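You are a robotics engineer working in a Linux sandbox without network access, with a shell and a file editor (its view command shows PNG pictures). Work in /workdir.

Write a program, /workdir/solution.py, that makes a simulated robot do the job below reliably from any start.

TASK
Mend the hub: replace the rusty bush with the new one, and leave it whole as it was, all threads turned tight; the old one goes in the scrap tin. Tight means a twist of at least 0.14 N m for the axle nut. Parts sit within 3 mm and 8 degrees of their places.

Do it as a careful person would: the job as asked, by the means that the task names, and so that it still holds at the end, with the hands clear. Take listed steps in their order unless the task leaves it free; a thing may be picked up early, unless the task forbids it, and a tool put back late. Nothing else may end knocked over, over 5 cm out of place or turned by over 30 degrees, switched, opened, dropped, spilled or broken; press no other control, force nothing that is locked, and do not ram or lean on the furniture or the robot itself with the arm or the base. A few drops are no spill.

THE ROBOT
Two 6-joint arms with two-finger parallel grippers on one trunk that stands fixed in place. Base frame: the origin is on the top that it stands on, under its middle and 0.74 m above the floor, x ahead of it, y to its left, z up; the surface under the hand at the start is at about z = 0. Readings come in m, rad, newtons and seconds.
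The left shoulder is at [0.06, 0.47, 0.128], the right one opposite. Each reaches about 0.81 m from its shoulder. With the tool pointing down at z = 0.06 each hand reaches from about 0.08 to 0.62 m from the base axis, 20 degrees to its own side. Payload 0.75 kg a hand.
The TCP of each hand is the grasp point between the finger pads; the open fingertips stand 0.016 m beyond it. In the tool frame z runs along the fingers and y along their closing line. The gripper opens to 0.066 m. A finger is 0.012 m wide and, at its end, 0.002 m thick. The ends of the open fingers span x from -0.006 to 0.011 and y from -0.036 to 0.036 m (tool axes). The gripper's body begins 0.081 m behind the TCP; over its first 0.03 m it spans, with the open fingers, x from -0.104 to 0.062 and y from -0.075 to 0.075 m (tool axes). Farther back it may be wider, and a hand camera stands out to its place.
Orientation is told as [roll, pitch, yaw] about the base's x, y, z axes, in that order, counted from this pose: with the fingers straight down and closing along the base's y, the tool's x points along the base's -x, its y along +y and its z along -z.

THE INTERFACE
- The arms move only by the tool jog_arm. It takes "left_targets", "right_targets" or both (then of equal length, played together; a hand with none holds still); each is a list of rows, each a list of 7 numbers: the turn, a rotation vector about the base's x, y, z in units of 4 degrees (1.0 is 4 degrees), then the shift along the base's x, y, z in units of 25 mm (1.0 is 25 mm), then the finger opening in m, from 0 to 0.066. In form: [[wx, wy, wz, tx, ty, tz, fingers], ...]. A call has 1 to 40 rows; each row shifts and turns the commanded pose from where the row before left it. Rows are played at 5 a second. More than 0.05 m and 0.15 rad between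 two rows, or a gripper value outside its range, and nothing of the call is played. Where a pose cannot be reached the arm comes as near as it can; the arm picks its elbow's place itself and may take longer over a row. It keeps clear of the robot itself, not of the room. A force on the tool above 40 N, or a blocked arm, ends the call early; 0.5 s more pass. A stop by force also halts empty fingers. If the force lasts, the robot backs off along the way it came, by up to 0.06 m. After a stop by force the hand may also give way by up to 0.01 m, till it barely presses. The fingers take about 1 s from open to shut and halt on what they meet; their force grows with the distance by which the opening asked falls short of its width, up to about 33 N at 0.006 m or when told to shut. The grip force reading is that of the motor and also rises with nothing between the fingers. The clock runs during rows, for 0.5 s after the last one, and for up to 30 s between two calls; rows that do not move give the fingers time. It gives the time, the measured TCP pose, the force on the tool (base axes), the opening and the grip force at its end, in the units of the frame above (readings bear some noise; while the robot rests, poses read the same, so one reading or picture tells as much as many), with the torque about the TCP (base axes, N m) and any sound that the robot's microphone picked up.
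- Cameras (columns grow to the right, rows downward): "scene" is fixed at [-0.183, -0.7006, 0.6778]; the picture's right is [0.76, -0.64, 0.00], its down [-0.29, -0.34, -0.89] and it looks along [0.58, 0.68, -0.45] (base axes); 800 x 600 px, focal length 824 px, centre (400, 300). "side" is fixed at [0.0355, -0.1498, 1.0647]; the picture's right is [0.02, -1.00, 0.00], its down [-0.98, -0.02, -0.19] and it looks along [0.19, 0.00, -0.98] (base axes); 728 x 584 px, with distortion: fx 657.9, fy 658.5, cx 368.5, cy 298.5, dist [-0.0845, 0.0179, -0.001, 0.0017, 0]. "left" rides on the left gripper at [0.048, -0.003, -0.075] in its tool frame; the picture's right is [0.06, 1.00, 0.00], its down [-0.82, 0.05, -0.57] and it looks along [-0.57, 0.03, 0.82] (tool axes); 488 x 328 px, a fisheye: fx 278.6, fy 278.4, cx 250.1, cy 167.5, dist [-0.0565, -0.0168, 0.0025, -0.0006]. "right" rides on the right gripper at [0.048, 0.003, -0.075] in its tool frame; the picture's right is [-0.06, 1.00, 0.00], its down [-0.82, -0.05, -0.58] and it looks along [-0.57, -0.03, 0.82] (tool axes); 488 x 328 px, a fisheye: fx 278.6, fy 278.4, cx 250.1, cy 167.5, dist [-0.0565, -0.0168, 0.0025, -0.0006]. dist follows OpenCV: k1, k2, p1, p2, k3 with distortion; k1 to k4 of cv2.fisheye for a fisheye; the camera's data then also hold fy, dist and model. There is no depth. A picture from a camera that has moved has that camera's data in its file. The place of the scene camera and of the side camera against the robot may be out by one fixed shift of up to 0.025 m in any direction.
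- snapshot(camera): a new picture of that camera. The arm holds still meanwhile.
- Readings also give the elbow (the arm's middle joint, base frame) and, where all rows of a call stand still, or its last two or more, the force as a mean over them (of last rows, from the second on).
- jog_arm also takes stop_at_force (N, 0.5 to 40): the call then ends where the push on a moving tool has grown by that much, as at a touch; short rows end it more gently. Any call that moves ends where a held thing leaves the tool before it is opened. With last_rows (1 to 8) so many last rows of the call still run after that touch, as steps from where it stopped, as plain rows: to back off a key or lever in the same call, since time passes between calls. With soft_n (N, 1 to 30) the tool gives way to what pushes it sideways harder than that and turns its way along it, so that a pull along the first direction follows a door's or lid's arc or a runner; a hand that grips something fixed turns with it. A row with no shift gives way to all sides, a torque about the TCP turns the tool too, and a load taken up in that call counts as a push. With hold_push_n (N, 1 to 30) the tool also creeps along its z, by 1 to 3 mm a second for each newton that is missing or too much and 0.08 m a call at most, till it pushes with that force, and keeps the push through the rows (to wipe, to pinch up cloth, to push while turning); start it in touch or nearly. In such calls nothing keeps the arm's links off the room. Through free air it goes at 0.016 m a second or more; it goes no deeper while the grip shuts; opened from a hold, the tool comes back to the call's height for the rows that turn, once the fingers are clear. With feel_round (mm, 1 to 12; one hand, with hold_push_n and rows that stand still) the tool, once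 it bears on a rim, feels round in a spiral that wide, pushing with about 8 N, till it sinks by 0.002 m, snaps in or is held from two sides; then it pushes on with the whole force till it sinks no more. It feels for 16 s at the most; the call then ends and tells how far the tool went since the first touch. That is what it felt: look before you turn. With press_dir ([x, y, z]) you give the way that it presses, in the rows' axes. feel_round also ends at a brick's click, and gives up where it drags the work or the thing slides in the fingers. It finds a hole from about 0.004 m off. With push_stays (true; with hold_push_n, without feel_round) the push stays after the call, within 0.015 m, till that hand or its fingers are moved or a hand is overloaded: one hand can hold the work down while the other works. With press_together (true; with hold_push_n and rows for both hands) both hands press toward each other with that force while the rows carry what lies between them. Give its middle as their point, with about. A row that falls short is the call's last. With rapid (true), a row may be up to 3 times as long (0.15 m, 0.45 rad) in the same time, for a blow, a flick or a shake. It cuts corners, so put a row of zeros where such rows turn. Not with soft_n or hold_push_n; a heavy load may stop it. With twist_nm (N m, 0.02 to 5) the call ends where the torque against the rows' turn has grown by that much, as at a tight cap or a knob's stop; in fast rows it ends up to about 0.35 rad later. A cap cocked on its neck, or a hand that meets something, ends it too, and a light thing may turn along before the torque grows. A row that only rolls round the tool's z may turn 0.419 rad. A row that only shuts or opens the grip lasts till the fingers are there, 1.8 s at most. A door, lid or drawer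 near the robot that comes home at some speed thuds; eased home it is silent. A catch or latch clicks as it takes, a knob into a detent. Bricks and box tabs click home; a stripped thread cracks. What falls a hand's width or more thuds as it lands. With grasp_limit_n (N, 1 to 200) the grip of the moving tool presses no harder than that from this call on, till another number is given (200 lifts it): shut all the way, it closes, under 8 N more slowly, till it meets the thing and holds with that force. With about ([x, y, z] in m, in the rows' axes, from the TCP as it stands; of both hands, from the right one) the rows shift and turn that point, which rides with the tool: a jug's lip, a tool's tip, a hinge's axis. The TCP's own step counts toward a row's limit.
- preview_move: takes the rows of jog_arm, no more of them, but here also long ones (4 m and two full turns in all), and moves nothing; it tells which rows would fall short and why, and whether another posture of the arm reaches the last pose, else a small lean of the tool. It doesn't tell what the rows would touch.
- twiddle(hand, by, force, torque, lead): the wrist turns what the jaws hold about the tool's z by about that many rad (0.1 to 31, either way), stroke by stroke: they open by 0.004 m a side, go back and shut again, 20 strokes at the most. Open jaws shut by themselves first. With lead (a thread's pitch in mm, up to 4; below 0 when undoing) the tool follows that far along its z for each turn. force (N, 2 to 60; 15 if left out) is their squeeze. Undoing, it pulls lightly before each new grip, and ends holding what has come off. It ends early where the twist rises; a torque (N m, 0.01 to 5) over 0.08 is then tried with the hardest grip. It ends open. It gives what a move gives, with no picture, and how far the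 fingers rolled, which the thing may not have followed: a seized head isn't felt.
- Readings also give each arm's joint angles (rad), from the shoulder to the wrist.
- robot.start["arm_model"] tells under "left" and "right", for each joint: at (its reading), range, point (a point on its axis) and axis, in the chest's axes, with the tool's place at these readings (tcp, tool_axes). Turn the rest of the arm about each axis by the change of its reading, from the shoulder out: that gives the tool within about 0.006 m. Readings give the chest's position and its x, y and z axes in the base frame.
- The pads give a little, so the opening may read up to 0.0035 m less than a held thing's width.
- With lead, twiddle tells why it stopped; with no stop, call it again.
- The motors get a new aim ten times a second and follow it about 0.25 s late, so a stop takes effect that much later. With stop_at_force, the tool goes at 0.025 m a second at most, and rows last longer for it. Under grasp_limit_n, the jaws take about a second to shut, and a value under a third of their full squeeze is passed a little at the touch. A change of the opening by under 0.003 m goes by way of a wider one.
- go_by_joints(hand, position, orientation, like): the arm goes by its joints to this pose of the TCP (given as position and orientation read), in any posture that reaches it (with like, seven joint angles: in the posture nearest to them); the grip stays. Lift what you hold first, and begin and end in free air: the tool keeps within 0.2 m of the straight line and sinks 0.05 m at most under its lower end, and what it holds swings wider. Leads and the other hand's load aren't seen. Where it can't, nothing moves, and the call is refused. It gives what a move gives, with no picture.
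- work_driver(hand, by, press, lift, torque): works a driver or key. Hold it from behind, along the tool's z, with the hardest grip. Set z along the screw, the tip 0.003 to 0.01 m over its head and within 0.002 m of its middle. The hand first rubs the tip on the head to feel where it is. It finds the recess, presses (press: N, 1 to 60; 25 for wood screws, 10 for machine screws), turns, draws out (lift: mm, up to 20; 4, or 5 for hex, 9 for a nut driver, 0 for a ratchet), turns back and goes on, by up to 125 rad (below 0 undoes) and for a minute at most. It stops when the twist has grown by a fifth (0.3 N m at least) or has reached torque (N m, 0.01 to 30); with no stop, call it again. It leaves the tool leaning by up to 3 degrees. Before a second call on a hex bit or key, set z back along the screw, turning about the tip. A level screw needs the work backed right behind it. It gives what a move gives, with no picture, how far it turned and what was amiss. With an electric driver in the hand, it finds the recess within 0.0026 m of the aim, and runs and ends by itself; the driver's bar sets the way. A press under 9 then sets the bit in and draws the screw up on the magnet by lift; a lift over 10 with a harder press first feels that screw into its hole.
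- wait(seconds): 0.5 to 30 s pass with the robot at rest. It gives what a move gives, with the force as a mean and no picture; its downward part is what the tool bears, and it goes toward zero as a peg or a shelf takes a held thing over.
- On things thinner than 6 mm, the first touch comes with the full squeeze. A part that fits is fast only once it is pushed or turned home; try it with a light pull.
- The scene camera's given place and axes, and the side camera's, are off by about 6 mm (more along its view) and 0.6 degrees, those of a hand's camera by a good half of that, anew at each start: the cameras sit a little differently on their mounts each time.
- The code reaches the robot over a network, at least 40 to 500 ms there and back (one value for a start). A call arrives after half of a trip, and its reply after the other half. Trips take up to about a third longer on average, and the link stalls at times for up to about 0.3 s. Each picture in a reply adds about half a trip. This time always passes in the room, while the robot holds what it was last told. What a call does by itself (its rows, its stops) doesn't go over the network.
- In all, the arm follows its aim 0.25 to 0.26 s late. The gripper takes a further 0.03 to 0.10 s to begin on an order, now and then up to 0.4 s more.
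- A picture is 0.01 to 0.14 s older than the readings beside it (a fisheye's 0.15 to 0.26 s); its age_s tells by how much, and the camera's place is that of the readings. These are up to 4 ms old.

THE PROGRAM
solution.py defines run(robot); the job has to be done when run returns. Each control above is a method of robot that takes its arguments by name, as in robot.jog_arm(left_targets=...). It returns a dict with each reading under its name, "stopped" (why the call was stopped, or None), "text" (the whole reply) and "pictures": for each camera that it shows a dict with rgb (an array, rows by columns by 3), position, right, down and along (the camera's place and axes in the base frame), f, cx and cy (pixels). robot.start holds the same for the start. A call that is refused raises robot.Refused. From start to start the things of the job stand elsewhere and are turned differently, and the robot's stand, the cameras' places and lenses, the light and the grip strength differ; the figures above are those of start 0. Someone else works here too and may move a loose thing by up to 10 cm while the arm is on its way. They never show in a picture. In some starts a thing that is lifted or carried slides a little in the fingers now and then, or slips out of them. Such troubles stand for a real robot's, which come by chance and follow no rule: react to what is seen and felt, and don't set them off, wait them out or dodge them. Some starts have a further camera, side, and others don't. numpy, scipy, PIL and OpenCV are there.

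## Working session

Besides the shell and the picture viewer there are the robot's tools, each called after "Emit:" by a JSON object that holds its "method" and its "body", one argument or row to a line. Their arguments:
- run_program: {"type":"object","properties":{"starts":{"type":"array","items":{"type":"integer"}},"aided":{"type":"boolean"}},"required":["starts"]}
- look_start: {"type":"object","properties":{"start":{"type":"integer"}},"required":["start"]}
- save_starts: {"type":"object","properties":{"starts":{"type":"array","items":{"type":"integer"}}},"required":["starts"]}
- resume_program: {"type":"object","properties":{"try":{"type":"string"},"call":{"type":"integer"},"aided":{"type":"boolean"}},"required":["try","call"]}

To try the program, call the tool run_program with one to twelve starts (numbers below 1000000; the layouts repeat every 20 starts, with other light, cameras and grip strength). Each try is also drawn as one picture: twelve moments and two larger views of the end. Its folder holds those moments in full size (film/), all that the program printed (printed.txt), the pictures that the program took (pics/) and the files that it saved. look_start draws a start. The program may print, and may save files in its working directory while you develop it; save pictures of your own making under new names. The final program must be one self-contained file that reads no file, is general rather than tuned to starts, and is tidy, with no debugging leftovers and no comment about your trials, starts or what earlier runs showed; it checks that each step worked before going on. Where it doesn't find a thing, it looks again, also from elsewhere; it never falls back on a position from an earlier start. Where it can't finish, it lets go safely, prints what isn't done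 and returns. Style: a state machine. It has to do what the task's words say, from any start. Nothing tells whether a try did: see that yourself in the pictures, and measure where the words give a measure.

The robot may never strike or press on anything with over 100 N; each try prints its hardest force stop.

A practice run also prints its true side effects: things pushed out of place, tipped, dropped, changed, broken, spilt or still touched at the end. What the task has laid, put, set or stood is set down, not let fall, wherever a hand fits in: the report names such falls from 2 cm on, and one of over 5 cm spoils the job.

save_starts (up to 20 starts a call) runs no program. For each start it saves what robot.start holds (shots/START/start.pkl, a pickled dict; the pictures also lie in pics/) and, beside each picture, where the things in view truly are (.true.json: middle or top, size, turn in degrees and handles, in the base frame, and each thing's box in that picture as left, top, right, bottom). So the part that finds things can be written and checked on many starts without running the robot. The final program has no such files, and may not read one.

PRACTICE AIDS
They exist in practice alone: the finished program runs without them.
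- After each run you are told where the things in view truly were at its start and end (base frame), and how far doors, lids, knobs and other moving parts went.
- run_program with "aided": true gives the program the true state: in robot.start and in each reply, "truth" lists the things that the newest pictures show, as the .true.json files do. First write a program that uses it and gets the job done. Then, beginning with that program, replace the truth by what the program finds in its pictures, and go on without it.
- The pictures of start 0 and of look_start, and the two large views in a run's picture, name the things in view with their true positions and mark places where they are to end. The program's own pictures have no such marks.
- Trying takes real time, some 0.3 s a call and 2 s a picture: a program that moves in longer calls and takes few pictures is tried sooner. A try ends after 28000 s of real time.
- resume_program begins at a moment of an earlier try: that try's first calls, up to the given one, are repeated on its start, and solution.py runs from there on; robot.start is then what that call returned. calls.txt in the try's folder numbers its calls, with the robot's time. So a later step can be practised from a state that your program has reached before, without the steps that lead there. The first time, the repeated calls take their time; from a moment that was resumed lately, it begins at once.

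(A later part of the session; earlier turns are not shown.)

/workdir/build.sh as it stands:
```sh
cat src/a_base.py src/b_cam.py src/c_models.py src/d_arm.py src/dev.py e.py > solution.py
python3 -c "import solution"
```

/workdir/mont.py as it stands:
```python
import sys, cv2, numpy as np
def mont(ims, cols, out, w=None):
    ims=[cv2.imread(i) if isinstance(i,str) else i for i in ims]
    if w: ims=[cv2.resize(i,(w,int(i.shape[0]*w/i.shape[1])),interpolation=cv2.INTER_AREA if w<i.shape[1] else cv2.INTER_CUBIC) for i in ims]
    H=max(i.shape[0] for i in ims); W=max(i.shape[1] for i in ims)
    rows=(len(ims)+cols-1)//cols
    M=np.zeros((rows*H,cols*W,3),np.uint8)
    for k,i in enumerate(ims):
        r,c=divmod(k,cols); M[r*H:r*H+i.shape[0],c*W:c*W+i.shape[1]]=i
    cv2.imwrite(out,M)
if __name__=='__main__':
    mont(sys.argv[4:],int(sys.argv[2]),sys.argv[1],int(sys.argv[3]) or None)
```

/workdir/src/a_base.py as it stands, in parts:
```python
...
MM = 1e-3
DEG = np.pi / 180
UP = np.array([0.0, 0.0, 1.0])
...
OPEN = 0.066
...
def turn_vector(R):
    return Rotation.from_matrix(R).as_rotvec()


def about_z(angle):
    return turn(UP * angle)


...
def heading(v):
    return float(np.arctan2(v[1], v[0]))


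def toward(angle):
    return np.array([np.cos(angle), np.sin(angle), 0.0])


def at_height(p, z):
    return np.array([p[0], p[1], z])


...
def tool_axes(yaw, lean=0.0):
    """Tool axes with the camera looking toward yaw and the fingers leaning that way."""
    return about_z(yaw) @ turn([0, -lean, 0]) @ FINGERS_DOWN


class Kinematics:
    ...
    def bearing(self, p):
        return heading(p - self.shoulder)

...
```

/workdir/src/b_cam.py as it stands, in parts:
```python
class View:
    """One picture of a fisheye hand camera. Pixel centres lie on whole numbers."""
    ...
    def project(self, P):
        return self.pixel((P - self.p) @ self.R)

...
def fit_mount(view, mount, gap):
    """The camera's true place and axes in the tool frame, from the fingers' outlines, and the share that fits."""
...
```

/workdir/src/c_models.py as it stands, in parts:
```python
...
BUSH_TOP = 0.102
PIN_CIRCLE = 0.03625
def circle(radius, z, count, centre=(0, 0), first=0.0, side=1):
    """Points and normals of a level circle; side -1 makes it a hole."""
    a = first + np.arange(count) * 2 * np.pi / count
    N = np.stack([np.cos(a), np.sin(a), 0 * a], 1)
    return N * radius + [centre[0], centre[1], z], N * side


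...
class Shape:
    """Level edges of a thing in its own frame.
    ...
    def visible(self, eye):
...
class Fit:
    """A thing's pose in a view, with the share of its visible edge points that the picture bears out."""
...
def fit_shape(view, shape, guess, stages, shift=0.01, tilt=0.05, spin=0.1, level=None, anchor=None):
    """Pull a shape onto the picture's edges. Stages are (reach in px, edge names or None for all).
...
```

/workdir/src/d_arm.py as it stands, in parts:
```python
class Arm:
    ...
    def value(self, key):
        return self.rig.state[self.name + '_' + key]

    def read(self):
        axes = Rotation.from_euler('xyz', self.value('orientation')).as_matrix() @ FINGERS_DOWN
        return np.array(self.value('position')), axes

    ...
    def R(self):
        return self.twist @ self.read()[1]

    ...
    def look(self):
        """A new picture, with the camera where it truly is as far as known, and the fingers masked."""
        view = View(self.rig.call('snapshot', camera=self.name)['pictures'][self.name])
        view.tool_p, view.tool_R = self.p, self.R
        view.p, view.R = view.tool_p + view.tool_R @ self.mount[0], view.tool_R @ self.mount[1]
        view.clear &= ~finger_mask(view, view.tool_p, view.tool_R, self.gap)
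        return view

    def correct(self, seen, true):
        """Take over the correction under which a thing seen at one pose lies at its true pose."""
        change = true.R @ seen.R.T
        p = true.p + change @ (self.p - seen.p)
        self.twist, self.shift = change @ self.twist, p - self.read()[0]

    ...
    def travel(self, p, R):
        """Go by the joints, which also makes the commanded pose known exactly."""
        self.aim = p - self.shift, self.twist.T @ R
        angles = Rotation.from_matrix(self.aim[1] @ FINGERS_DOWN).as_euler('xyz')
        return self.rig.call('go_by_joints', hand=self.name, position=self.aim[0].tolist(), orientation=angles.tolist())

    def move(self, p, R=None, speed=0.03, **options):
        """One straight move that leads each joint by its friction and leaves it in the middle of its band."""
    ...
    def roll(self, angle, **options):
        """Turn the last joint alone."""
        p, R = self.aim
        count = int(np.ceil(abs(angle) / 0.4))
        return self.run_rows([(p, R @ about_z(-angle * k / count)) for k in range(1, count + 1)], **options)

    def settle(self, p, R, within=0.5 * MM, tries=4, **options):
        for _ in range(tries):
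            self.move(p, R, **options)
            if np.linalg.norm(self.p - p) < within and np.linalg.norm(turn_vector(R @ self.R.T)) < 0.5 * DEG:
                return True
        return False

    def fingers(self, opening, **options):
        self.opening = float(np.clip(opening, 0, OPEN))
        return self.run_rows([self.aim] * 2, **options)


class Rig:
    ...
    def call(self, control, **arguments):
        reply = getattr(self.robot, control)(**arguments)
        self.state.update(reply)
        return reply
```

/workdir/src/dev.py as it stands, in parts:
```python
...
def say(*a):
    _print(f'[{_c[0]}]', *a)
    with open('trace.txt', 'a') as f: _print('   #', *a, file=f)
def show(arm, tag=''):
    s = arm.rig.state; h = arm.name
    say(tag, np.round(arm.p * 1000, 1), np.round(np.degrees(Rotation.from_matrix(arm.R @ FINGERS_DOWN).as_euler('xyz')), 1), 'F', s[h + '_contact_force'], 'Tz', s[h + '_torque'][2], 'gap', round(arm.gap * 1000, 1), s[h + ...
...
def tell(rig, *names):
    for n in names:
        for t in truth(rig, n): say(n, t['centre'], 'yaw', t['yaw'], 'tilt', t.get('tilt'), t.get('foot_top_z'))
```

```bash
cd /workdir; head -90 runs/010_start13/printed.txt | cut -c1-140; cd runs/010_start13; ls; ls pics | tail -5;  python3 ../../mont.py ../../v/a.png 2 900 snap026.png snap027.png snap028.png snap029.png snap030.png snap031.png
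```

```text
[0] cat src/a_base.py sr
[3] fit [-3.1656 -8.7212  1.1271] [-1.6196 -1.3857 -1.5091] 0.93 184
[5] fit [ 0.2445 -1.0401 -0.1177] [ 0.1698 -0.053   0.009 ] 0.93 153
[9] fit [ 0.2207  0.2466 -0.7204] [-0.1458 -0.0814  0.0787] 0.95 138
[12]  [321.   59.2 157.2] [  0.2   0.  -33.9] F [2.1, -3.1, 0.0] Tz -0.02 gap 40.1 0.0 
[46] lifted [321.6  58.4 189.3] [ -0.   -0.2 -64.5] F [1.1, -2.1, -1.6] Tz 0.02 gap 18.2 24.2 
[47] axle nut [0.32, 0.06, 0.176] yaw -65.0 tilt 0 [0.171, 0.182]
[50] axle nut [0.257, 0.27, 0.031] yaw -45.0 tilt 1 [0.025, 0.037]
[51] down [260.7 269.9  39.5] [  0.1  -0.  -45.2] F [1.2, -1.4, -0.7] Tz -0.02 gap 18.2 24.5 
[52] down [259.6 270.   35.9] [ -0.2   0.2 -45.1] F [2.6, -2.7, -2.2] Tz 0.05 gap 18.2 24.1 
[53] down [260.2 270.5  33.2] [  0.1  -0.1 -45.2] F [-2.2, 2.5, -3.4] Tz -0.04 gap 18.1 23.9 
[54] down [260.4 270.7  31.5] [ -0.1   0.  -44.8] F [3.6, -4.0, -0.4] Tz 0.01 gap 18.1 23.8 
[55] down [261.6 269.3  31.3] [  0.1  -0.4 -45. ] F [-1.7, 1.2, 10.8] Tz 0.01 gap 18.2 24.4 
[56] down [262.4 268.7  28.9] [  0.1  -0.8 -45. ] F [-2.7, 3.3, 16.4] Tz 0.02 gap 18.1 24.5 
[57] axle nut [0.259, 0.268, 0.017] yaw -45.0 tilt 0 [0.012, 0.023]
[60] axle nut [0.259, 0.268, 0.018] yaw -45.0 tilt 0 [0.012, 0.023]
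[63] fit [0.0156 0.2044 0.5213] [-0.0564 -0.0842 -0.0771] 0.97 144
[68] fit [ 0.5051  0.1693 -0.5215] [ 0.1212 -0.0884 -0.117 ] 0.93 127
[69]  [320.6  59.4 144.7] [  0.3   0.1 -57.6] F [0.1, -1.3, -0.3] Tz -0.02 gap 40.2 0.0 
[70] spacer [320.6  59.3 144.8] [ -0.1   0.1 -57.6] F [-0.1, -1.2, 0.3] Tz -0.01 gap 20.9 23.9 
[72] lifted [320.8  58.6 191.5] [ -0.1  -0.2 -57.8] F [3.2, -6.6, 3.1] Tz -0.01 gap 20.9 24.0 
[73] axle spacer [0.321, 0.059, 0.179] yaw -94.0 tilt 0 [0.172, 0.186]
[76] axle spacer [0.235, 0.309, 0.03] yaw -79.0 tilt 1 [0.023, 0.037]
[77] down [235.2 309.3  41.3] [ -0.    0.1 -42.3] F [5.3, -5.0, -2.6] Tz -0.05 gap 20.9 24.2 
[78] down [234.7 310.7  38.3] [ -0.    0.2 -42.5] F [-1.9, 2.4, -3.2] Tz -0.04 gap 20.9 23.7 
[79] down [234.6 311.1  35.1] [ -0.    0.1 -42.5] F [-3.4, 4.1, -2.8] Tz -0.05 gap 20.9 24.0 
[80] down [235.9 309.5  32.8] [ -0.   -0.3 -42.4] F [-0.5, 2.4, 0.9] Tz -0.03 gap 20.9 24.1 
[81] down [236.1 308.7  31.2] [ -0.   -0.4 -42.4] F [2.3, -1.8, 6.6] Tz -0.01 gap 20.9 23.7 
[82] down [236.  308.6  28.8] [  0.1  -0.6 -42.4] F [1.5, 0.1, 8.3] Tz 0.01 gap 20.9 24.3 
[83] axle spacer [0.235, 0.306, 0.019] yaw -78.0 tilt 0 [0.012, 0.026]
[86] axle spacer [0.235, 0.306, 0.019] yaw -78.0 tilt 0 [0.012, 0.026]
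[88] lean 21.0
[90] fit [  5.6256 -12.3453  -3.0705] [-3.2258 -0.9814  0.4438] 0.97 156
[92] fit [0.1814 0.8515 0.1097] [-0.0045  0.108  -0.0703] 0.95 125
[97] fit [-0.1726  0.8952 -0.3892] [ 0.1905 -0.1709  0.3913] 0.84 120
[98]  [319.   54.1 127.6] [ -0.  -21.2  63.9] F [-0.8, -3.1, -3.2] Tz 0.03 gap 66.1 0.0 
[99] boss [319.1  54.1 127.7] [  0.1 -21.1  63.4] F [4.6, 9.4, 2.6] Tz 0.02 gap 41.5 23.9 
[101] lift [318.6  53.5 136.3] [  0.1 -20.7  63.8] F [-0.7, -2.9, -10.3] Tz -0.01 gap 41.5 23.9 
[102] gold sprocket [0.321, 0.059, 0.113] yaw -93.0 tilt 0 [0.092, 0.134]
[102] rear wheel hub [0.321, 0.059, 0.083] yaw -94.0 tilt 0 [0.012, 0.154]
[103] lift [318.8  53.6 148.7] [ -0.3 -20.6  63.9] F [6.3, 12.6, 1.1] Tz 0.01 gap 41.5 23.7 
[104] gold sprocket [0.321, 0.059, 0.125] yaw -93.0 tilt 0 [0.104, 0.146]
[104] rear wheel hub [0.321, 0.059, 0.083] yaw -94.0 tilt 0 [0.012, 0.154]
[105] lift [318.4  53.1 160.4] [  0.2 -20.6  63.5] F [0.5, 0.7, -5.8] Tz 0.07 gap 41.5 24.3 
[106] gold sprocket [0.32, 0.059, 0.137] yaw -93.0 tilt 0 [0.117, 0.158]
[106] rear wheel hub [0.321, 0.059, 0.083] yaw -94.0 tilt 0 [0.012, 0.154]
[107] lift [318.5  53.  172.3] [  0.1 -20.5  63.8] F [-3.8, -7.0, -9.9] Tz 0.01 gap 41.5 23.9 
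[108] gold sprocket [0.32, 0.058, 0.149] yaw -93.0 tilt 0 [0.128, 0.17]
[108] rear wheel hub [0.321, 0.059, 0.083] yaw -94.0 tilt 0 [0.012, 0.154]
[109] lift [316.9  54.7 183.3] [ -0.2 -20.2  63.8] F [5.6, 10.8, -0.8] Tz -0.01 gap 41.5 23.3 
[110] gold sprocket [0.319, 0.06, 0.16] yaw -93.0 tilt 0 [0.139, 0.181]
[110] rear wheel hub [0.321, 0.059, 0.083] yaw -94.0 tilt 0 [0.012, 0.154]
[111] lift [318.4  54.9 198.9] [  0.1 -21.   63.8] F [7.7, 16.2, 3.1] Tz 0.02 gap 41.5 23.8 
[112] gold sprocket [0.32, 0.06, 0.176] yaw -93.0 tilt 1 [0.154, 0.197]
[112] rear wheel hub [0.321, 0.059, 0.083] yaw -94.0 tilt 0 [0.012, 0.154]
[113] lift [317.7  53.1 211.1] [  0.1 -20.5  63.8] F [-3.4, -5.7, -8.5] Tz 0.01 gap 41.5 23.5 
[114] gold sprocket [0.319, 0.059, 0.188] yaw -93.0 tilt 0 [0.167, 0.209]
[114] rear wheel hub [0.321, 0.059, 0.083] yaw -94.0 tilt 0 [0.012, 0.154]
[117] gold sprocket [0.304, -0.195, 0.189] yaw -94.0 tilt 3 [0.163, 0.214]
[127] [{'name': 'rear wheel hub', 'centre': [0.321, 0.059, 0.083], 'size': [0.15, 0.14, 0.142], 'yaw': -94.0, 'tilt': 0, 'foot_top_z': [0.01
calls.txt
film
film.png
pics
printed.txt
snap000.pkl
snap000.png
snap001.pkl
snap001.png
snap002.pkl
snap002.png
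snap003.pkl
snap003.png
snap004.pkl
snap004.png
snap005.pkl
snap005.png
snap006.pkl
snap006.png
snap007.pkl
snap007.png
snap008.pkl
snap008.png
snap009.pkl
snap009.png
snap010.pkl
snap010.png
snap011.pkl
snap011.png
snap012.pkl
snap012.png
snap013.pkl
snap013.png
snap014.pkl
snap014.png
snap015.pkl
snap015.png
snap016.pkl
snap016.png
snap017.pkl
snap017.png
snap018.pkl
snap018.png
snap019.pkl
snap019.png
snap020.pkl
snap020.png
snap021.pkl
snap021.png
snap022.pkl
snap022.png
snap023.pkl
snap023.png
snap024.pkl
snap024.png
snap025.pkl
snap025.png
snap026.pkl
snap026.png
snap027.pkl
snap027.png
snap028.pkl
snap028.png
snap029.pkl
snap029.png
snap030.pkl
snap030.png
snap031.pkl
snap031.png
solution.py
trace.txt
162_left.png
164_scene.json
164_scene.png
165_side.json
165_side.png
```

View /workdir/v/a.png

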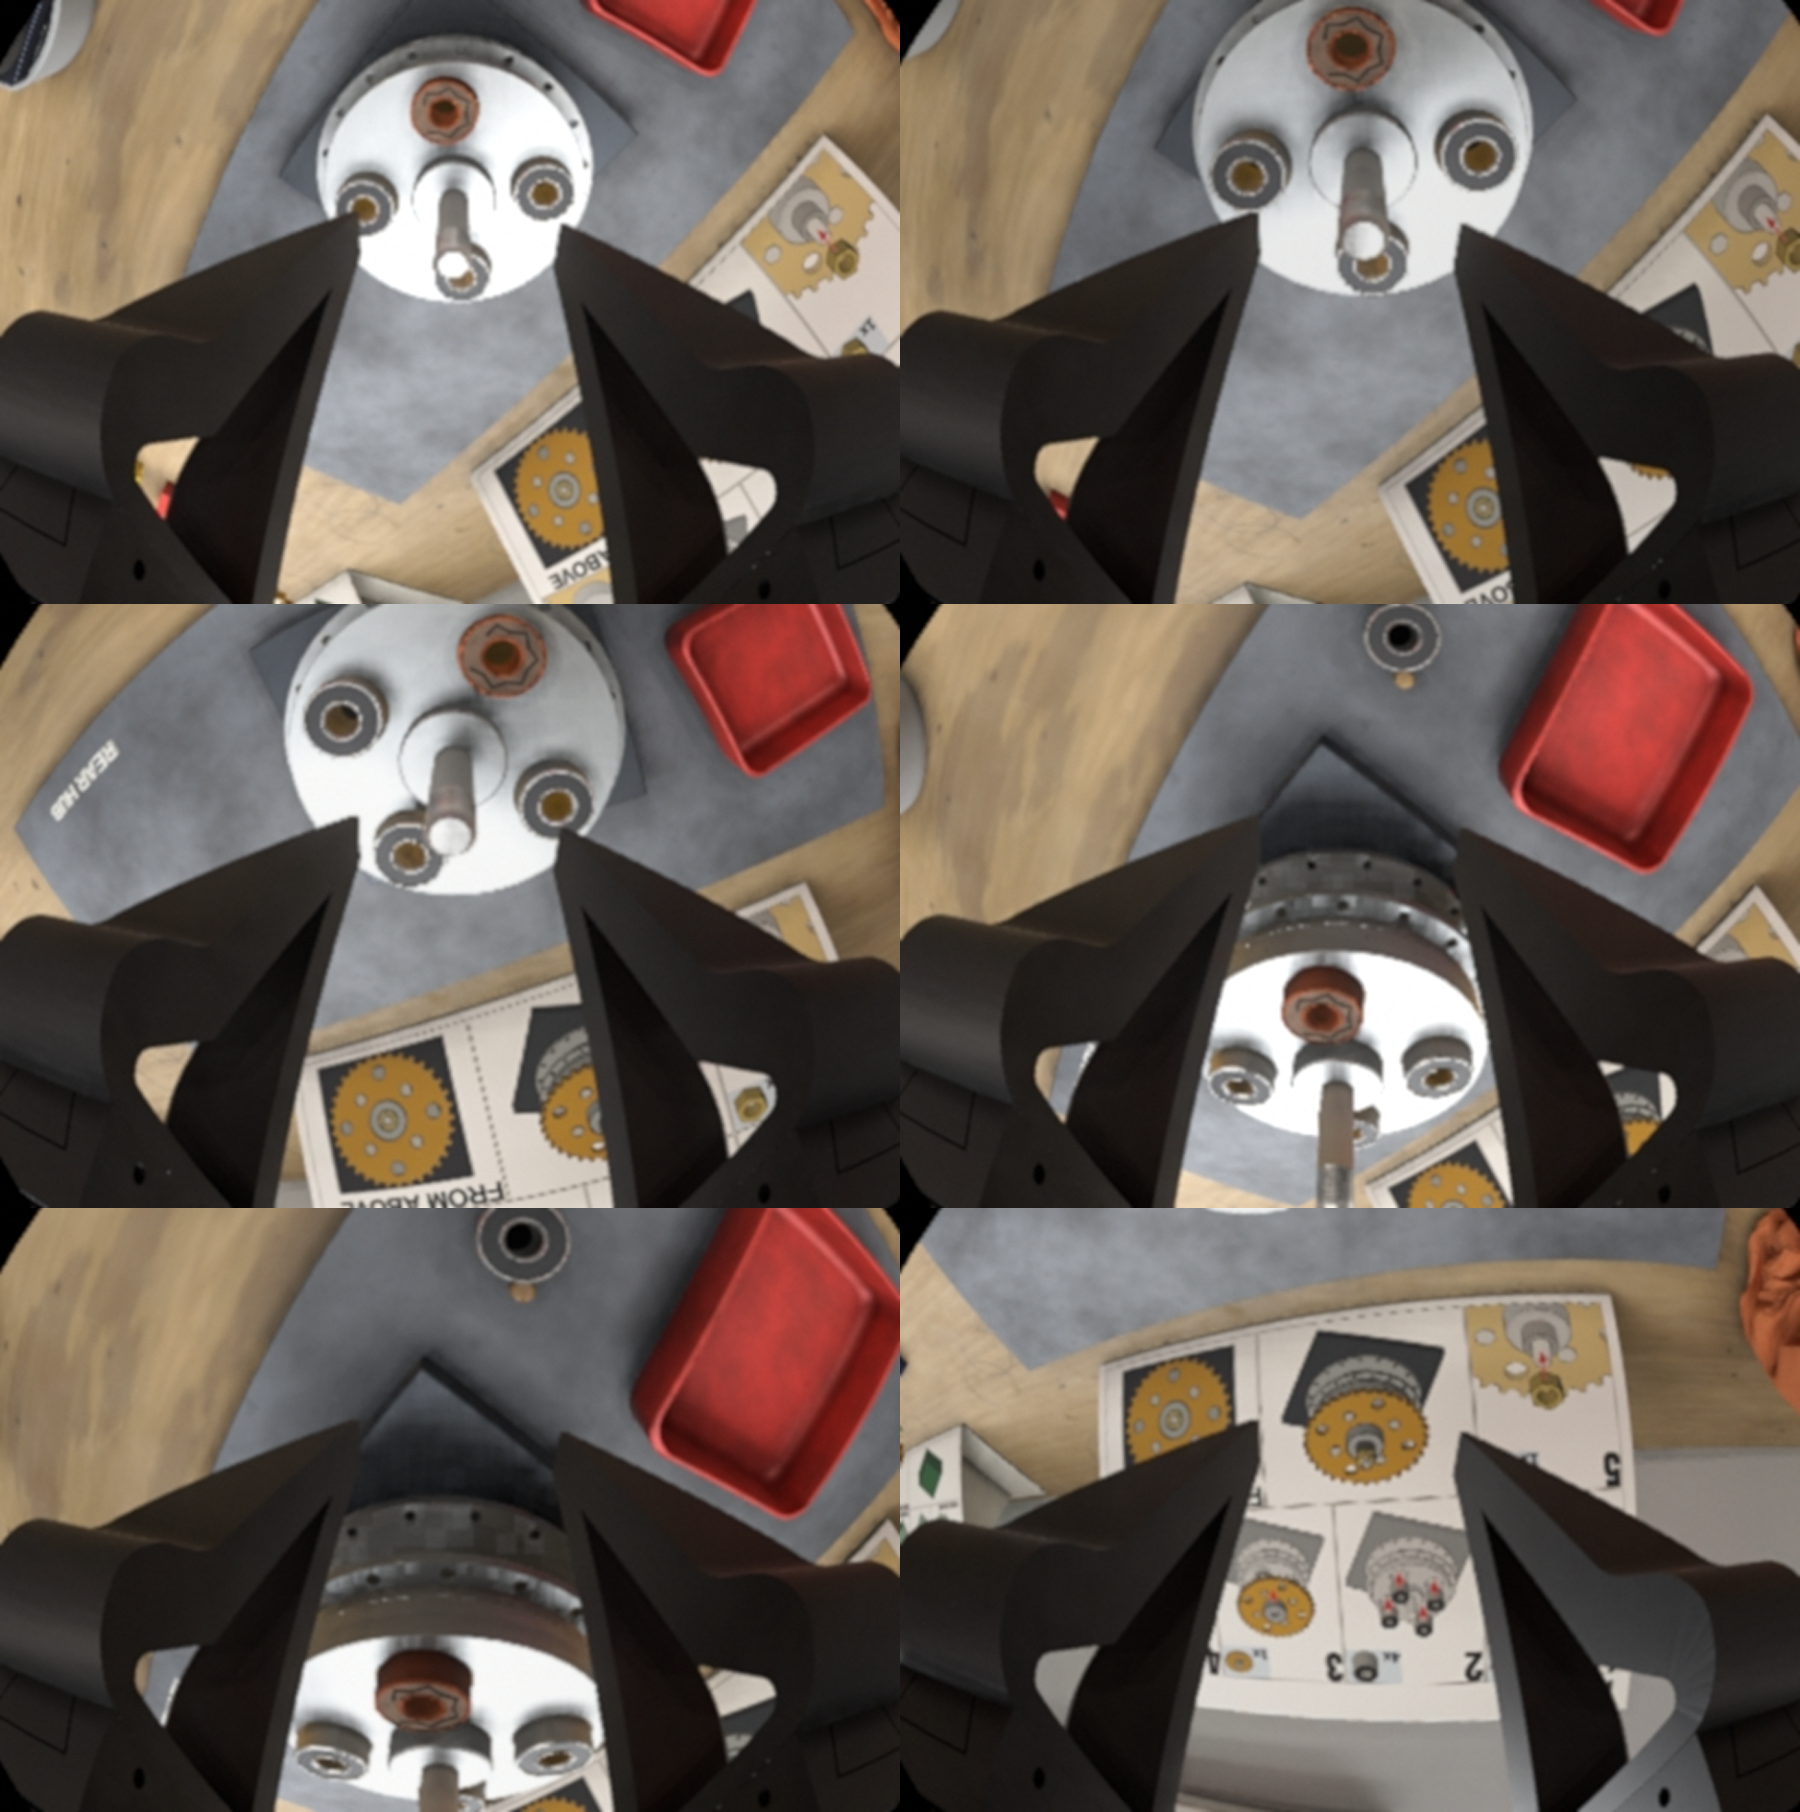

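```bash
cd /workdir; cat > tl.py <<'E'
import pickle, numpy as np, cv2, sys, importlib
np.set_printoptions(precision=4, suppress=True, linewidth=200)
src=''.join(open('/workdir/src/'+f).read() for f in sorted(__import__('os').listdir('/workdir/src')) if f.endswith('.py') and f!='dev.py')
exec(compile(src,'solution','exec'),globals())
from mont import mont
def load(run,n):
    import glob
    d=pickle.load(open(glob.glob(f'/workdir/runs/{run}*/snap{n:03d}.pkl')[0],'rb'))
    v=View.__new__(View); v.__dict__.update(d['view']); v.image=v.rgb.astype(np.float32); v.meta=d
    return v
def canvas(v,k=4):
    return cv2.resize(v.rgb[...,::-1],None,fx=k,fy=k,interpolation=cv2.INTER_CUBIC)
def dots(im,v,P,col=(0,255,0),k=4,r=1):
    for u in v.project(np.asarray(P)):
        cv2.circle(im,(int(round(((u[0]+.5)*k-.5)*16)),int(round(((u[1]+.5)*k-.5)*16))),r*16,col,-1,cv2.LINE_AA,4)
def draw(im,v,shape,f,col=(0,255,0),k=4,r=1):
    use=shape.visible((v.p-f.p)@f.R)
    dots(im,v,shape.P[use]@f.R.T+f.p,col,k,r)
def crop(im,v,p,half,k=4):
    u=((v.project(np.asarray(p))+.5)*k).astype(int); h=half*k
    pad=cv2.copyMakeBorder(im,h,h,h,h,cv2.BORDER_CONSTANT); u=np.clip(u,0,[im.shape[1],im.shape[0]])
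    return pad[u[1]:u[1]+2*h,u[0]:u[0]+2*h]
E
cat > t5.py <<'E'
from tl import *
hub=Fit([0.321,0.059,0.102],about_z(-94*DEG))
edges=[]
for k in range(4):
    edges.append((circle(0.013,0,36,PIN_CIRCLE*toward((k+.5)*np.pi/2)),'top','b',0))
S=Shape(edges,[(0,0,0.007,0,0.052)])
ims=[]
for n in (27,28,29,30):
    v=load('010',n)
    f=fit_shape(v,S,hub,((5,None),(3,None),(2,None)),shift=0.003,tilt=0.004,spin=0.01,level=0.002)
    print(n,(f.p-hub.p)*1000,turn_vector(f.R@hub.R.T)/DEG,f.share)
    im=canvas(v,5)
    W=lambda P:P@f.R.T+f.p
    for k in range(4):
        c=PIN_CIRCLE*toward((k+.5)*np.pi/2)
        dots(im,v,W(circle(0.013,0,36,c)[0]),(0,255,0),5)
        dots(im,v,W(circle(0.013,-0.010,36,c)[0]),(0,0,255),5)
        dots(im,v,W(circle(0.005,0,20,c)[0]),(255,0,255),5)
    dots(im,v,W(circle(0.055,-0.010,120)[0]),(0,0,255),5)
    dots(im,v,W(circle(0.016,0.002,40)[0]),(255,0,0),5)
    dots(im,v,W(circle(0.016,-0.010,40)[0]),(0,0,255),5)
    dots(im,v,W(circle(0.005,0.052,30)[0]),(255,0,0),5)
    dots(im,v,W(circle(0.005,0.002,20)[0]),(255,0,0),5)
    ims.append(crop(im,v,f.p+UP*0.005,100,5))
mont(ims,2,'v/a.png')
E
python3 t5.py
```

```text
27 [-0.6857 -0.4881 -1.3543] [-0.0313  0.0317  0.1196] 0.7272727272727273
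28 [-0.7408 -1.1694 -0.9071] [-0.0008 -0.0109  0.1275] 0.7684210526315789
29 [-0.9056  0.457  -1.2715] [-0.0471 -0.0352 -0.0856] 0.7846153846153846
30 [-0.8478  1.2129 -0.845 ] [-0.0883 -0.0374 -0.0445] 0.7368421052631579
```

View /workdir/v/a.png

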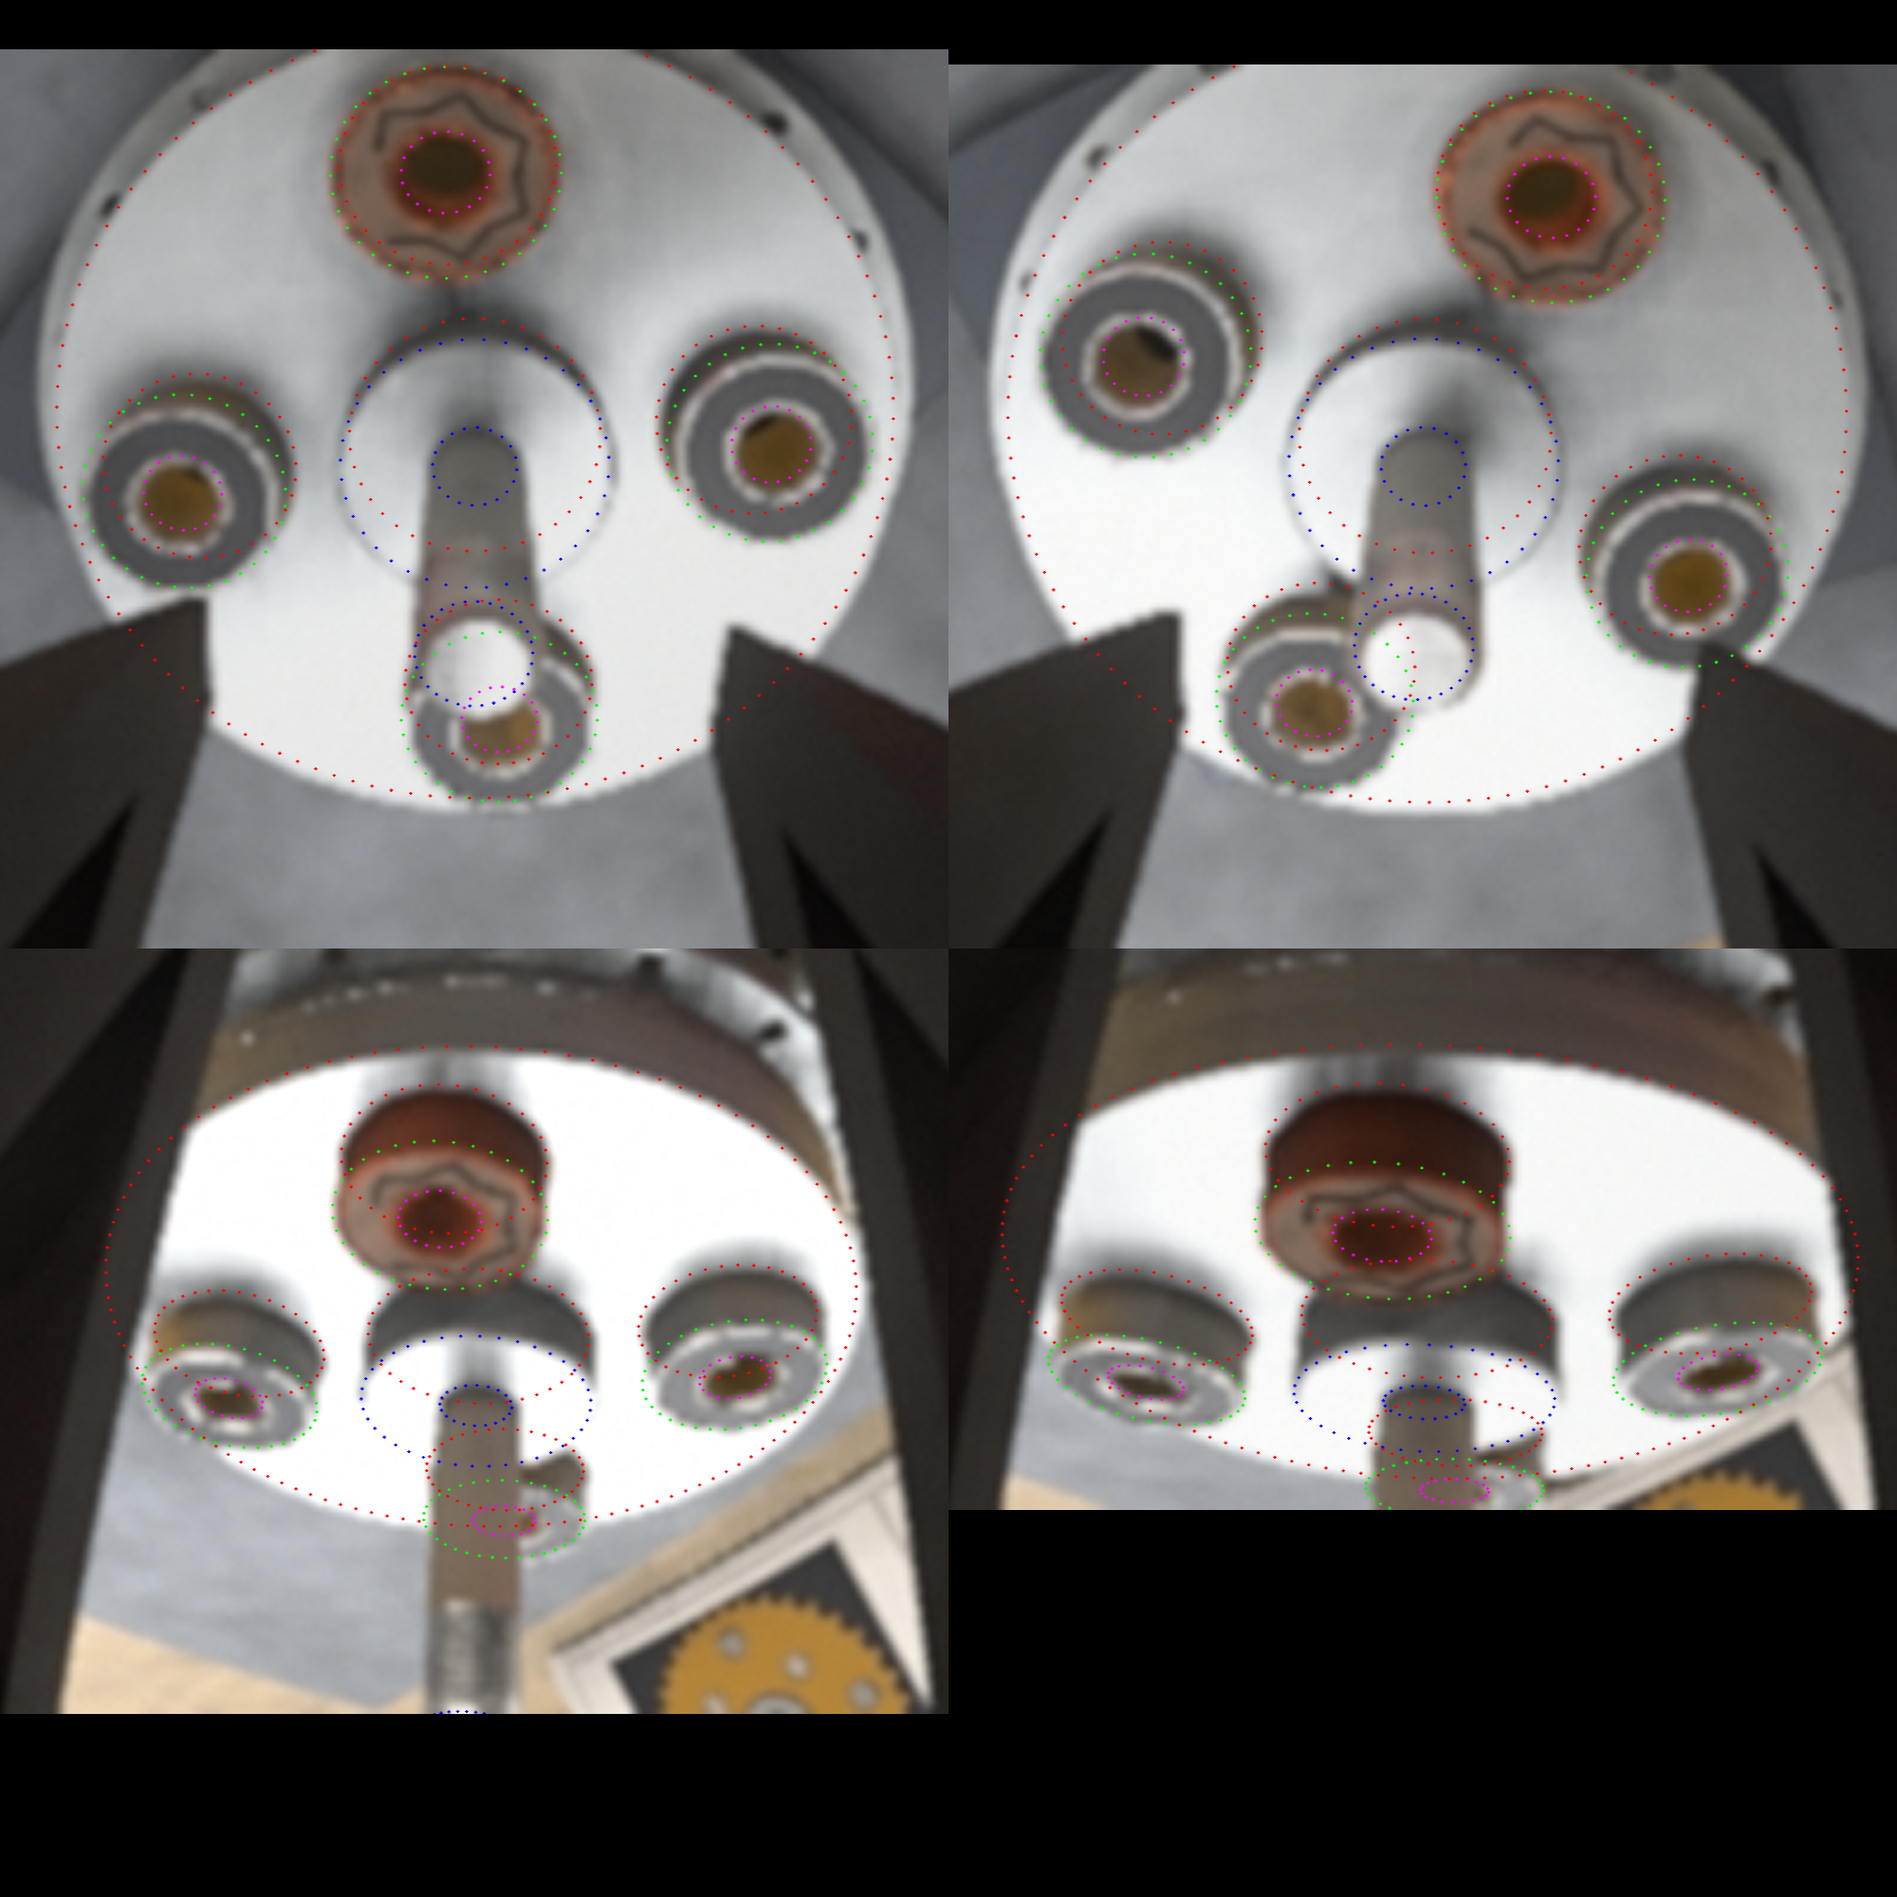

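```bash
cd /workdir; cat >> src/dev.py <<'E'
def resumed(robot, start):
    s = pickle.load(open(f'/workdir/shots/{start}/start.pkl', 'rb'))
    class Fake: pass
    f = Fake(); f.start = s
    rig = Rig(f)
    for a in (rig.left, rig.right):
        a.mount, share = fit_mount(View(s['pictures'][a.name]), a.told_mount, a.gap)
    rig.robot = robot; rig.state.update(robot.start)
    for a in (rig.left, rig.right):
        a.aim = a.read(); a.opening = 0.0 if a.value('grip_force') > 8 else min(OPEN, a.gap)
    return rig
E
cat >> src/c_models.py <<'E'


def hub_shape(sockets=()):
    """The bare hub about the middle of its bushes' tops; the given sockets are empty."""
    edges = [(circle(0.0565, -0.010, 90), 'top', 'rim', 0), (circle(0.016, 0.002, 30), 'flat', 'collar', 0),
             (circle(0.0045, 0.052, 14), 'flat', 'axle', 0)]
    blocks = [(0, 0, 0.006, 0.002, 0.05), (0, 0, 0.0158, -0.009, 0.002)]
    for k in range(4):
        centre = PIN_CIRCLE * toward((k + 0.5) * np.pi / 2)
        if k not in sockets:
            edges += [(circle(0.013, 0, 28, centre), 'top', 'bushes', 0), (circle(0.013, -0.010, 28, centre), 'foot', 'bushes', 0),
                      (circle(0.005, 0, 14, centre, side=-1), 'flat', 'bores', 0)]
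            blocks.append((centre[0], centre[1], 0.0128, -0.009, 0))
    return Shape(edges, blocks)
E
cat > e.py <<'E'


def run(robot):
    rig = resumed(robot, 13); L, Rr = rig.left, rig.right
    d = pickle.load(open('/workdir/runs/010_start13/snap027.pkl', 'rb')); L.shift, L.twist = d['shift'], d['twist']
    hub = Fit([0.321, 0.059, BUSH_TOP], about_z(-94 * DEG))
    az = L.kin.bearing(hub.p)
    def relook(A, sockets=()):
        v = A.look(); f = fit_shape(v, hub_shape(sockets), hub, ((6, None), (3, None), (2, None)), shift=0.003, tilt=0.005, spin=0.01)
        say('fit', (f.p - hub.p) * 1000, turn_vector(f.R @ hub.R.T) / DEG, round(f.share, 2), f.count)
        if f.share > 0.6: A.correct(f, hub)
    L.opening = 0.03
    L.travel(np.array([0.12, 0.1, 0.25]), tool_axes(-1.0))
    for w in (0, 0.8, 0.8, 0.8, 0.8):
        if w: L.roll(w)
        rig.call('snapshot', camera='scene'); show(L)
    seat = np.array([0.296, 0.087, BUSH_TOP]); seat = hub.p + hub.R @ (PIN_CIRCLE * toward(round((heading(seat - hub.p) - hub.yaw) / (np.pi / 2) - 0.5) * np.pi / 2 + np.pi / 4))
    k = int(round((heading(seat - hub.p) - hub.yaw) / (np.pi / 2) - 0.5)) % 4
    yaw = heading(hub.p - seat); R = tool_axes(yaw); say(k, seat, yaw / DEG)
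    L.opening = 0.04
    L.travel(at_height(seat, 0.19), R); relook(L)
    L.move(at_height(seat, 0.135), R); relook(L)
    L.settle(at_height(seat, 0.1105), R, 1 * MM); relook(L); L.settle(at_height(seat, 0.1105), R, 1 * MM); show(L)
    L.fingers(0); show(L, 'shut'); L.look()
    p = L.p
    for i in range(6):
        L.move(p + UP * 0.004 * (i + 1), R, speed=0.003); show(L, 'pull'); L.look(); tell(rig, 'rusty bush')
    L.move(at_height(seat, 0.15), R); L.look()
    L.move(at_height(seat - 0.03 * toward(yaw), 0.16), R); L.look()
    L.move(at_height(seat + 0.0 * toward(yaw), 0.2), R); L.look()
    tin = np.array([0.349, 0.226, 0.016]); held = p[2] - 0.078
    R = tool_axes(14 * DEG - np.pi / 2 * 0)
    L.move(at_height(tin, 0.2), R); L.look()
    L.settle(tin + UP * (held + 0.004), R, 1 * MM); L.look(); tell(rig, 'rusty bush')
    L.move(tin + UP * (held - 0.002), R); show(L)
    L.fingers(0.04); L.move(at_height(tin, 0.12), R); L.look(); tell(rig, 'rusty bush')
    R = tool_axes(yaw)
    L.move(at_height(seat, 0.19), R); relook(L, (k,))
    L.move(at_height(seat, 0.135), R); relook(L, (k,))
    L.move(at_height(seat - 0.03 * toward(yaw), 0.135), R); relook(L, (k,))
    L.move(at_height(seat + 0.01 * toward(yaw), 0.12), R); relook(L, (k,))
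E
./build.sh; tail -3 runs/010_start13/calls.txt
```

```text
130 257.3 s snapshot
131 258.0 s snapshot
132 258.7 s snapshot
```

Emit:
{"method": "resume_program", "body": {
  "try": "runs/010_start13",
  "call": 132,
  "aided": true
}}

```text
start 13: the program ran to its end; ended at 343 s after 56 calls; force stops 0; side effects: rh sprocket is still touched; picture: runs/011_start13/film.png
truly, at the start (base frame, m): rear wheel hub middle [0.321, 0.059, 0.083], turned -94.0 degrees; bush middle [0.256, 0.188, 0.024], turned 72.0 degrees; gold sprocket middle [0.321, 0.059, 0.105], turned -94.0 degrees; axle spacer middle [0.321, 0.059, 0.132], turned -94.0 degrees; axle nut middle [0.321, 0.059, 0.144], turned -94.0 degrees; tin top [0.349, 0.226, 0.016], turned 104.0 degrees; scrap tin middle [0.349, 0.226, 0.027], turned 104.0 degrees; grey job board middle [0.345, 0.027, 0.01], turned -89.0 degrees; orange t-shirt middle [0.458, 0.447, 0.044], its own corners (two of the hem, then the upper outer ends) [[0.552, 0.455, 0.003], [0.448, 0.429, 0.002], [0.539, 0.576, 0.012], [0.527, 0.388, 0.001]], the middle of its top edge [0.348, 0.479, 0.005], 12% lying open; rear hub leaflet middle [0.609, 0.025, 0.133], turned -90.0 degrees
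truly, at the end (base frame, m): rear wheel hub middle [0.321, 0.059, 0.083], turned -94.0 degrees; bush middle [0.345, 0.031, 0.09], turned -94.0 degrees; bush middle [0.349, 0.083, 0.09], turned -94.0 degrees; bush middle [0.256, 0.188, 0.024], turned 72.0 degrees; bush middle [0.293, 0.035, 0.09], turned -94.0 degrees; gold sprocket middle [0.304, -0.196, 0.186], turned -94.0 degrees; axle spacer middle [0.235, 0.306, 0.019], turned -78.0 degrees; axle nut middle [0.259, 0.268, 0.018], turned -45.0 degrees; rusty bush middle [0.346, 0.222, 0.028], turned -31.0 degrees; tin top [0.349, 0.226, 0.016], turned 104.0 degrees; grey job board middle [0.345, 0.027, 0.01], turned -89.0 degrees; scrap tin middle [0.349, 0.226, 0.027], turned 104.0 degrees; rear hub leaflet middle [0.609, 0.025, 0.133], turned -90.0 degrees; spark plug carton middle [0.215, -0.48, 0.012], turned -90.0 degrees; orange t-shirt middle [0.458, 0.447, 0.044], its own corners (two of the hem, then the upper outer ends) [[0.552, 0.455, 0.003], [0.448, 0.429, 0.002], [0.539, 0.576, 0.012], [0.527, 0.388, 0.001]], the middle of its top edge [0.348, 0.479, 0.005], 12% lying open
truly, parts that move: green flat box left back ear turns from 90 (shut) to 0 (open) degrees: 0 at the start, 0 to 0 on the way, 0 at the end; green flat box left lid wing turns from 90 (shut) to 0 (open) degrees: 0 at the start, 0 to 0 on the way, 0 at the end; green flat box left side turns from 90 (shut) to 0 (open) degrees: 0 at the start, 0 to 0 on the way, 0 at the end; green flat box back wall turns from 90 (shut) to 0 (open) degrees: -0 at the start, -0 to -0 on the way, -0 at the end
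[2]  [120.5  95.6 240.1] [  0.6   0.9 -57.1] F [1.6, -10.2, 2.6] Tz 0.04 gap 40.0 0.1 
[4]  [119.5  97.5 239.8] [  1.3   0.6 -12. ] F [1.4, -8.4, 1.8] Tz -0.02 gap 30.3 0.0 
[6]  [119.5  97.8 239.9] [ 1.4 -0.5 34. ] F [0.5, -5.1, 0.0] Tz 0.01 gap 30.3 0.1 
[8]  [119.4  98.  240.1] [ 0.5 -1.4 79.8] F [0.2, -5.0, 0.1] Tz -0.02 gap 30.3 0.1 
[10]  [120.9  98.3 240. ] [ 0.2 -1.4 94.6] F [1.4, -4.8, 0.3] Tz -0.01 gap 30.3 0.0 
[10] 2 [0.2972 0.0864 0.102 ] -49.00000000000002
[12] fit [-1.1239  0.1279 -0.3627] [0.2103 0.2133 0.468 ] 0.58 148
[14] fit [-0.8478  0.2427 -0.4368] [0.0953 0.3326 0.2556] 0.58 149
[16] fit [-0.26    0.4626 -1.1241] [-0.0463  0.0958  0.2799] 0.56 122
[17]  [297.3  86.9 110.3] [ -0.   -0.  -49.2] F [-0.9, 1.6, -3.4] Tz 0.01 gap 39.6 0.1 
[18] shut [297.2  86.6 110.6] [ -0.   -0.1 -49.2] F [-2.1, 5.1, 0.3] Tz -0.01 gap 25.1 24.0 
[20] pull [296.3  85.9 115. ] [  0.  -0. -49.] F [-0.1, 0.1, -0.7] Tz 0.0 gap 25.1 24.3 
[21] rusty bush [0.296, 0.087, 0.095] yaw -94.0 tilt 0 [0.083, 0.107]
[22] pull [296.6  85.8 118.5] [  0.1   0.1 -48.9] F [0.4, -0.4, -1.2] Tz 0.02 gap 25.1 23.7 
[23] rusty bush [0.297, 0.087, 0.098] yaw -94.0 tilt 0 [0.086, 0.11]
[24] pull [297.2  86.  120.8] [ -0.2   0.1 -49.3] F [5.3, -9.9, 1.0] Tz 0.05 gap 25.1 24.0 
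[25] rusty bush [0.297, 0.087, 0.1] yaw -94.0 tilt 0 [0.088, 0.112]
[26] pull [297.2  86.  126.9] [  0.2  -0.1 -49.4] F [5.6, -8.9, 1.5] Tz 0.0 gap 25.1 23.7 
[27] rusty bush [0.297, 0.087, 0.106] yaw -94.0 tilt 0 [0.094, 0.118]
[28] pull [297.3  87.4 132. ] [ -0.1  -0.1 -48.8] F [-0.7, 0.7, -1.7] Tz 0.02 gap 25.1 23.3 
[29] rusty bush [0.297, 0.088, 0.112] yaw -94.0 tilt 0 [0.1, 0.124]
[30] pull [296.3  86.8 134.5] [ -0.1  -0.  -49.1] F [-1.1, 1.6, -1.3] Tz -0.03 gap 25.1 23.9 
[31] rusty bush [0.296, 0.087, 0.114] yaw -94.0 tilt 0 [0.102, 0.126]
[44] rusty bush [0.347, 0.223, 0.032] yaw -31.0 tilt 1 [0.02, 0.044]
[45]  [348.6 223.3  49.2] [-0.4  0.1 14. ] F [2.0, -4.0, 5.0] Tz 0.1 gap 25.1 24.0 
[48] rusty bush [0.346, 0.222, 0.028] yaw -31.0 tilt 0 [0.016, 0.04]
[50] fit [-0.9771 -0.5083 -1.0744] [0.1865 0.1983 0.128 ] 0.5 149
[52] fit [-1.0034  0.7232 -0.1645] [0.1649 0.3286 0.046 ] 0.59 103
[54] fit [-1.3529  0.8351 -0.1501] [ 0.1189  0.3147 -0.0635] 0.66 130
[56] fit [ 0.9622 -0.3975 -0.3422] [ 0.083   0.0832 -0.0714] 0.59 100
```

```bash
cd /workdir/runs/011_start13; ls pics | grep scene; ls snap*png | wc -l; python3 ../../mont.py ../../v/a.png 3 640 snap002.png snap003.png snap007.png snap009.png snap010.png snap012.png snap013.png snap014.png snap015.png snap017.png snap018.png snap019.png; python3 ../../mont.py ../../v/b.png 3 640 pics/*scene.png
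```

```text
168_scene.json
168_scene.png
170_scene.json
170_scene.png
172_scene.json
172_scene.png
174_scene.json
174_scene.png
176_scene.json
176_scene.png
20
```

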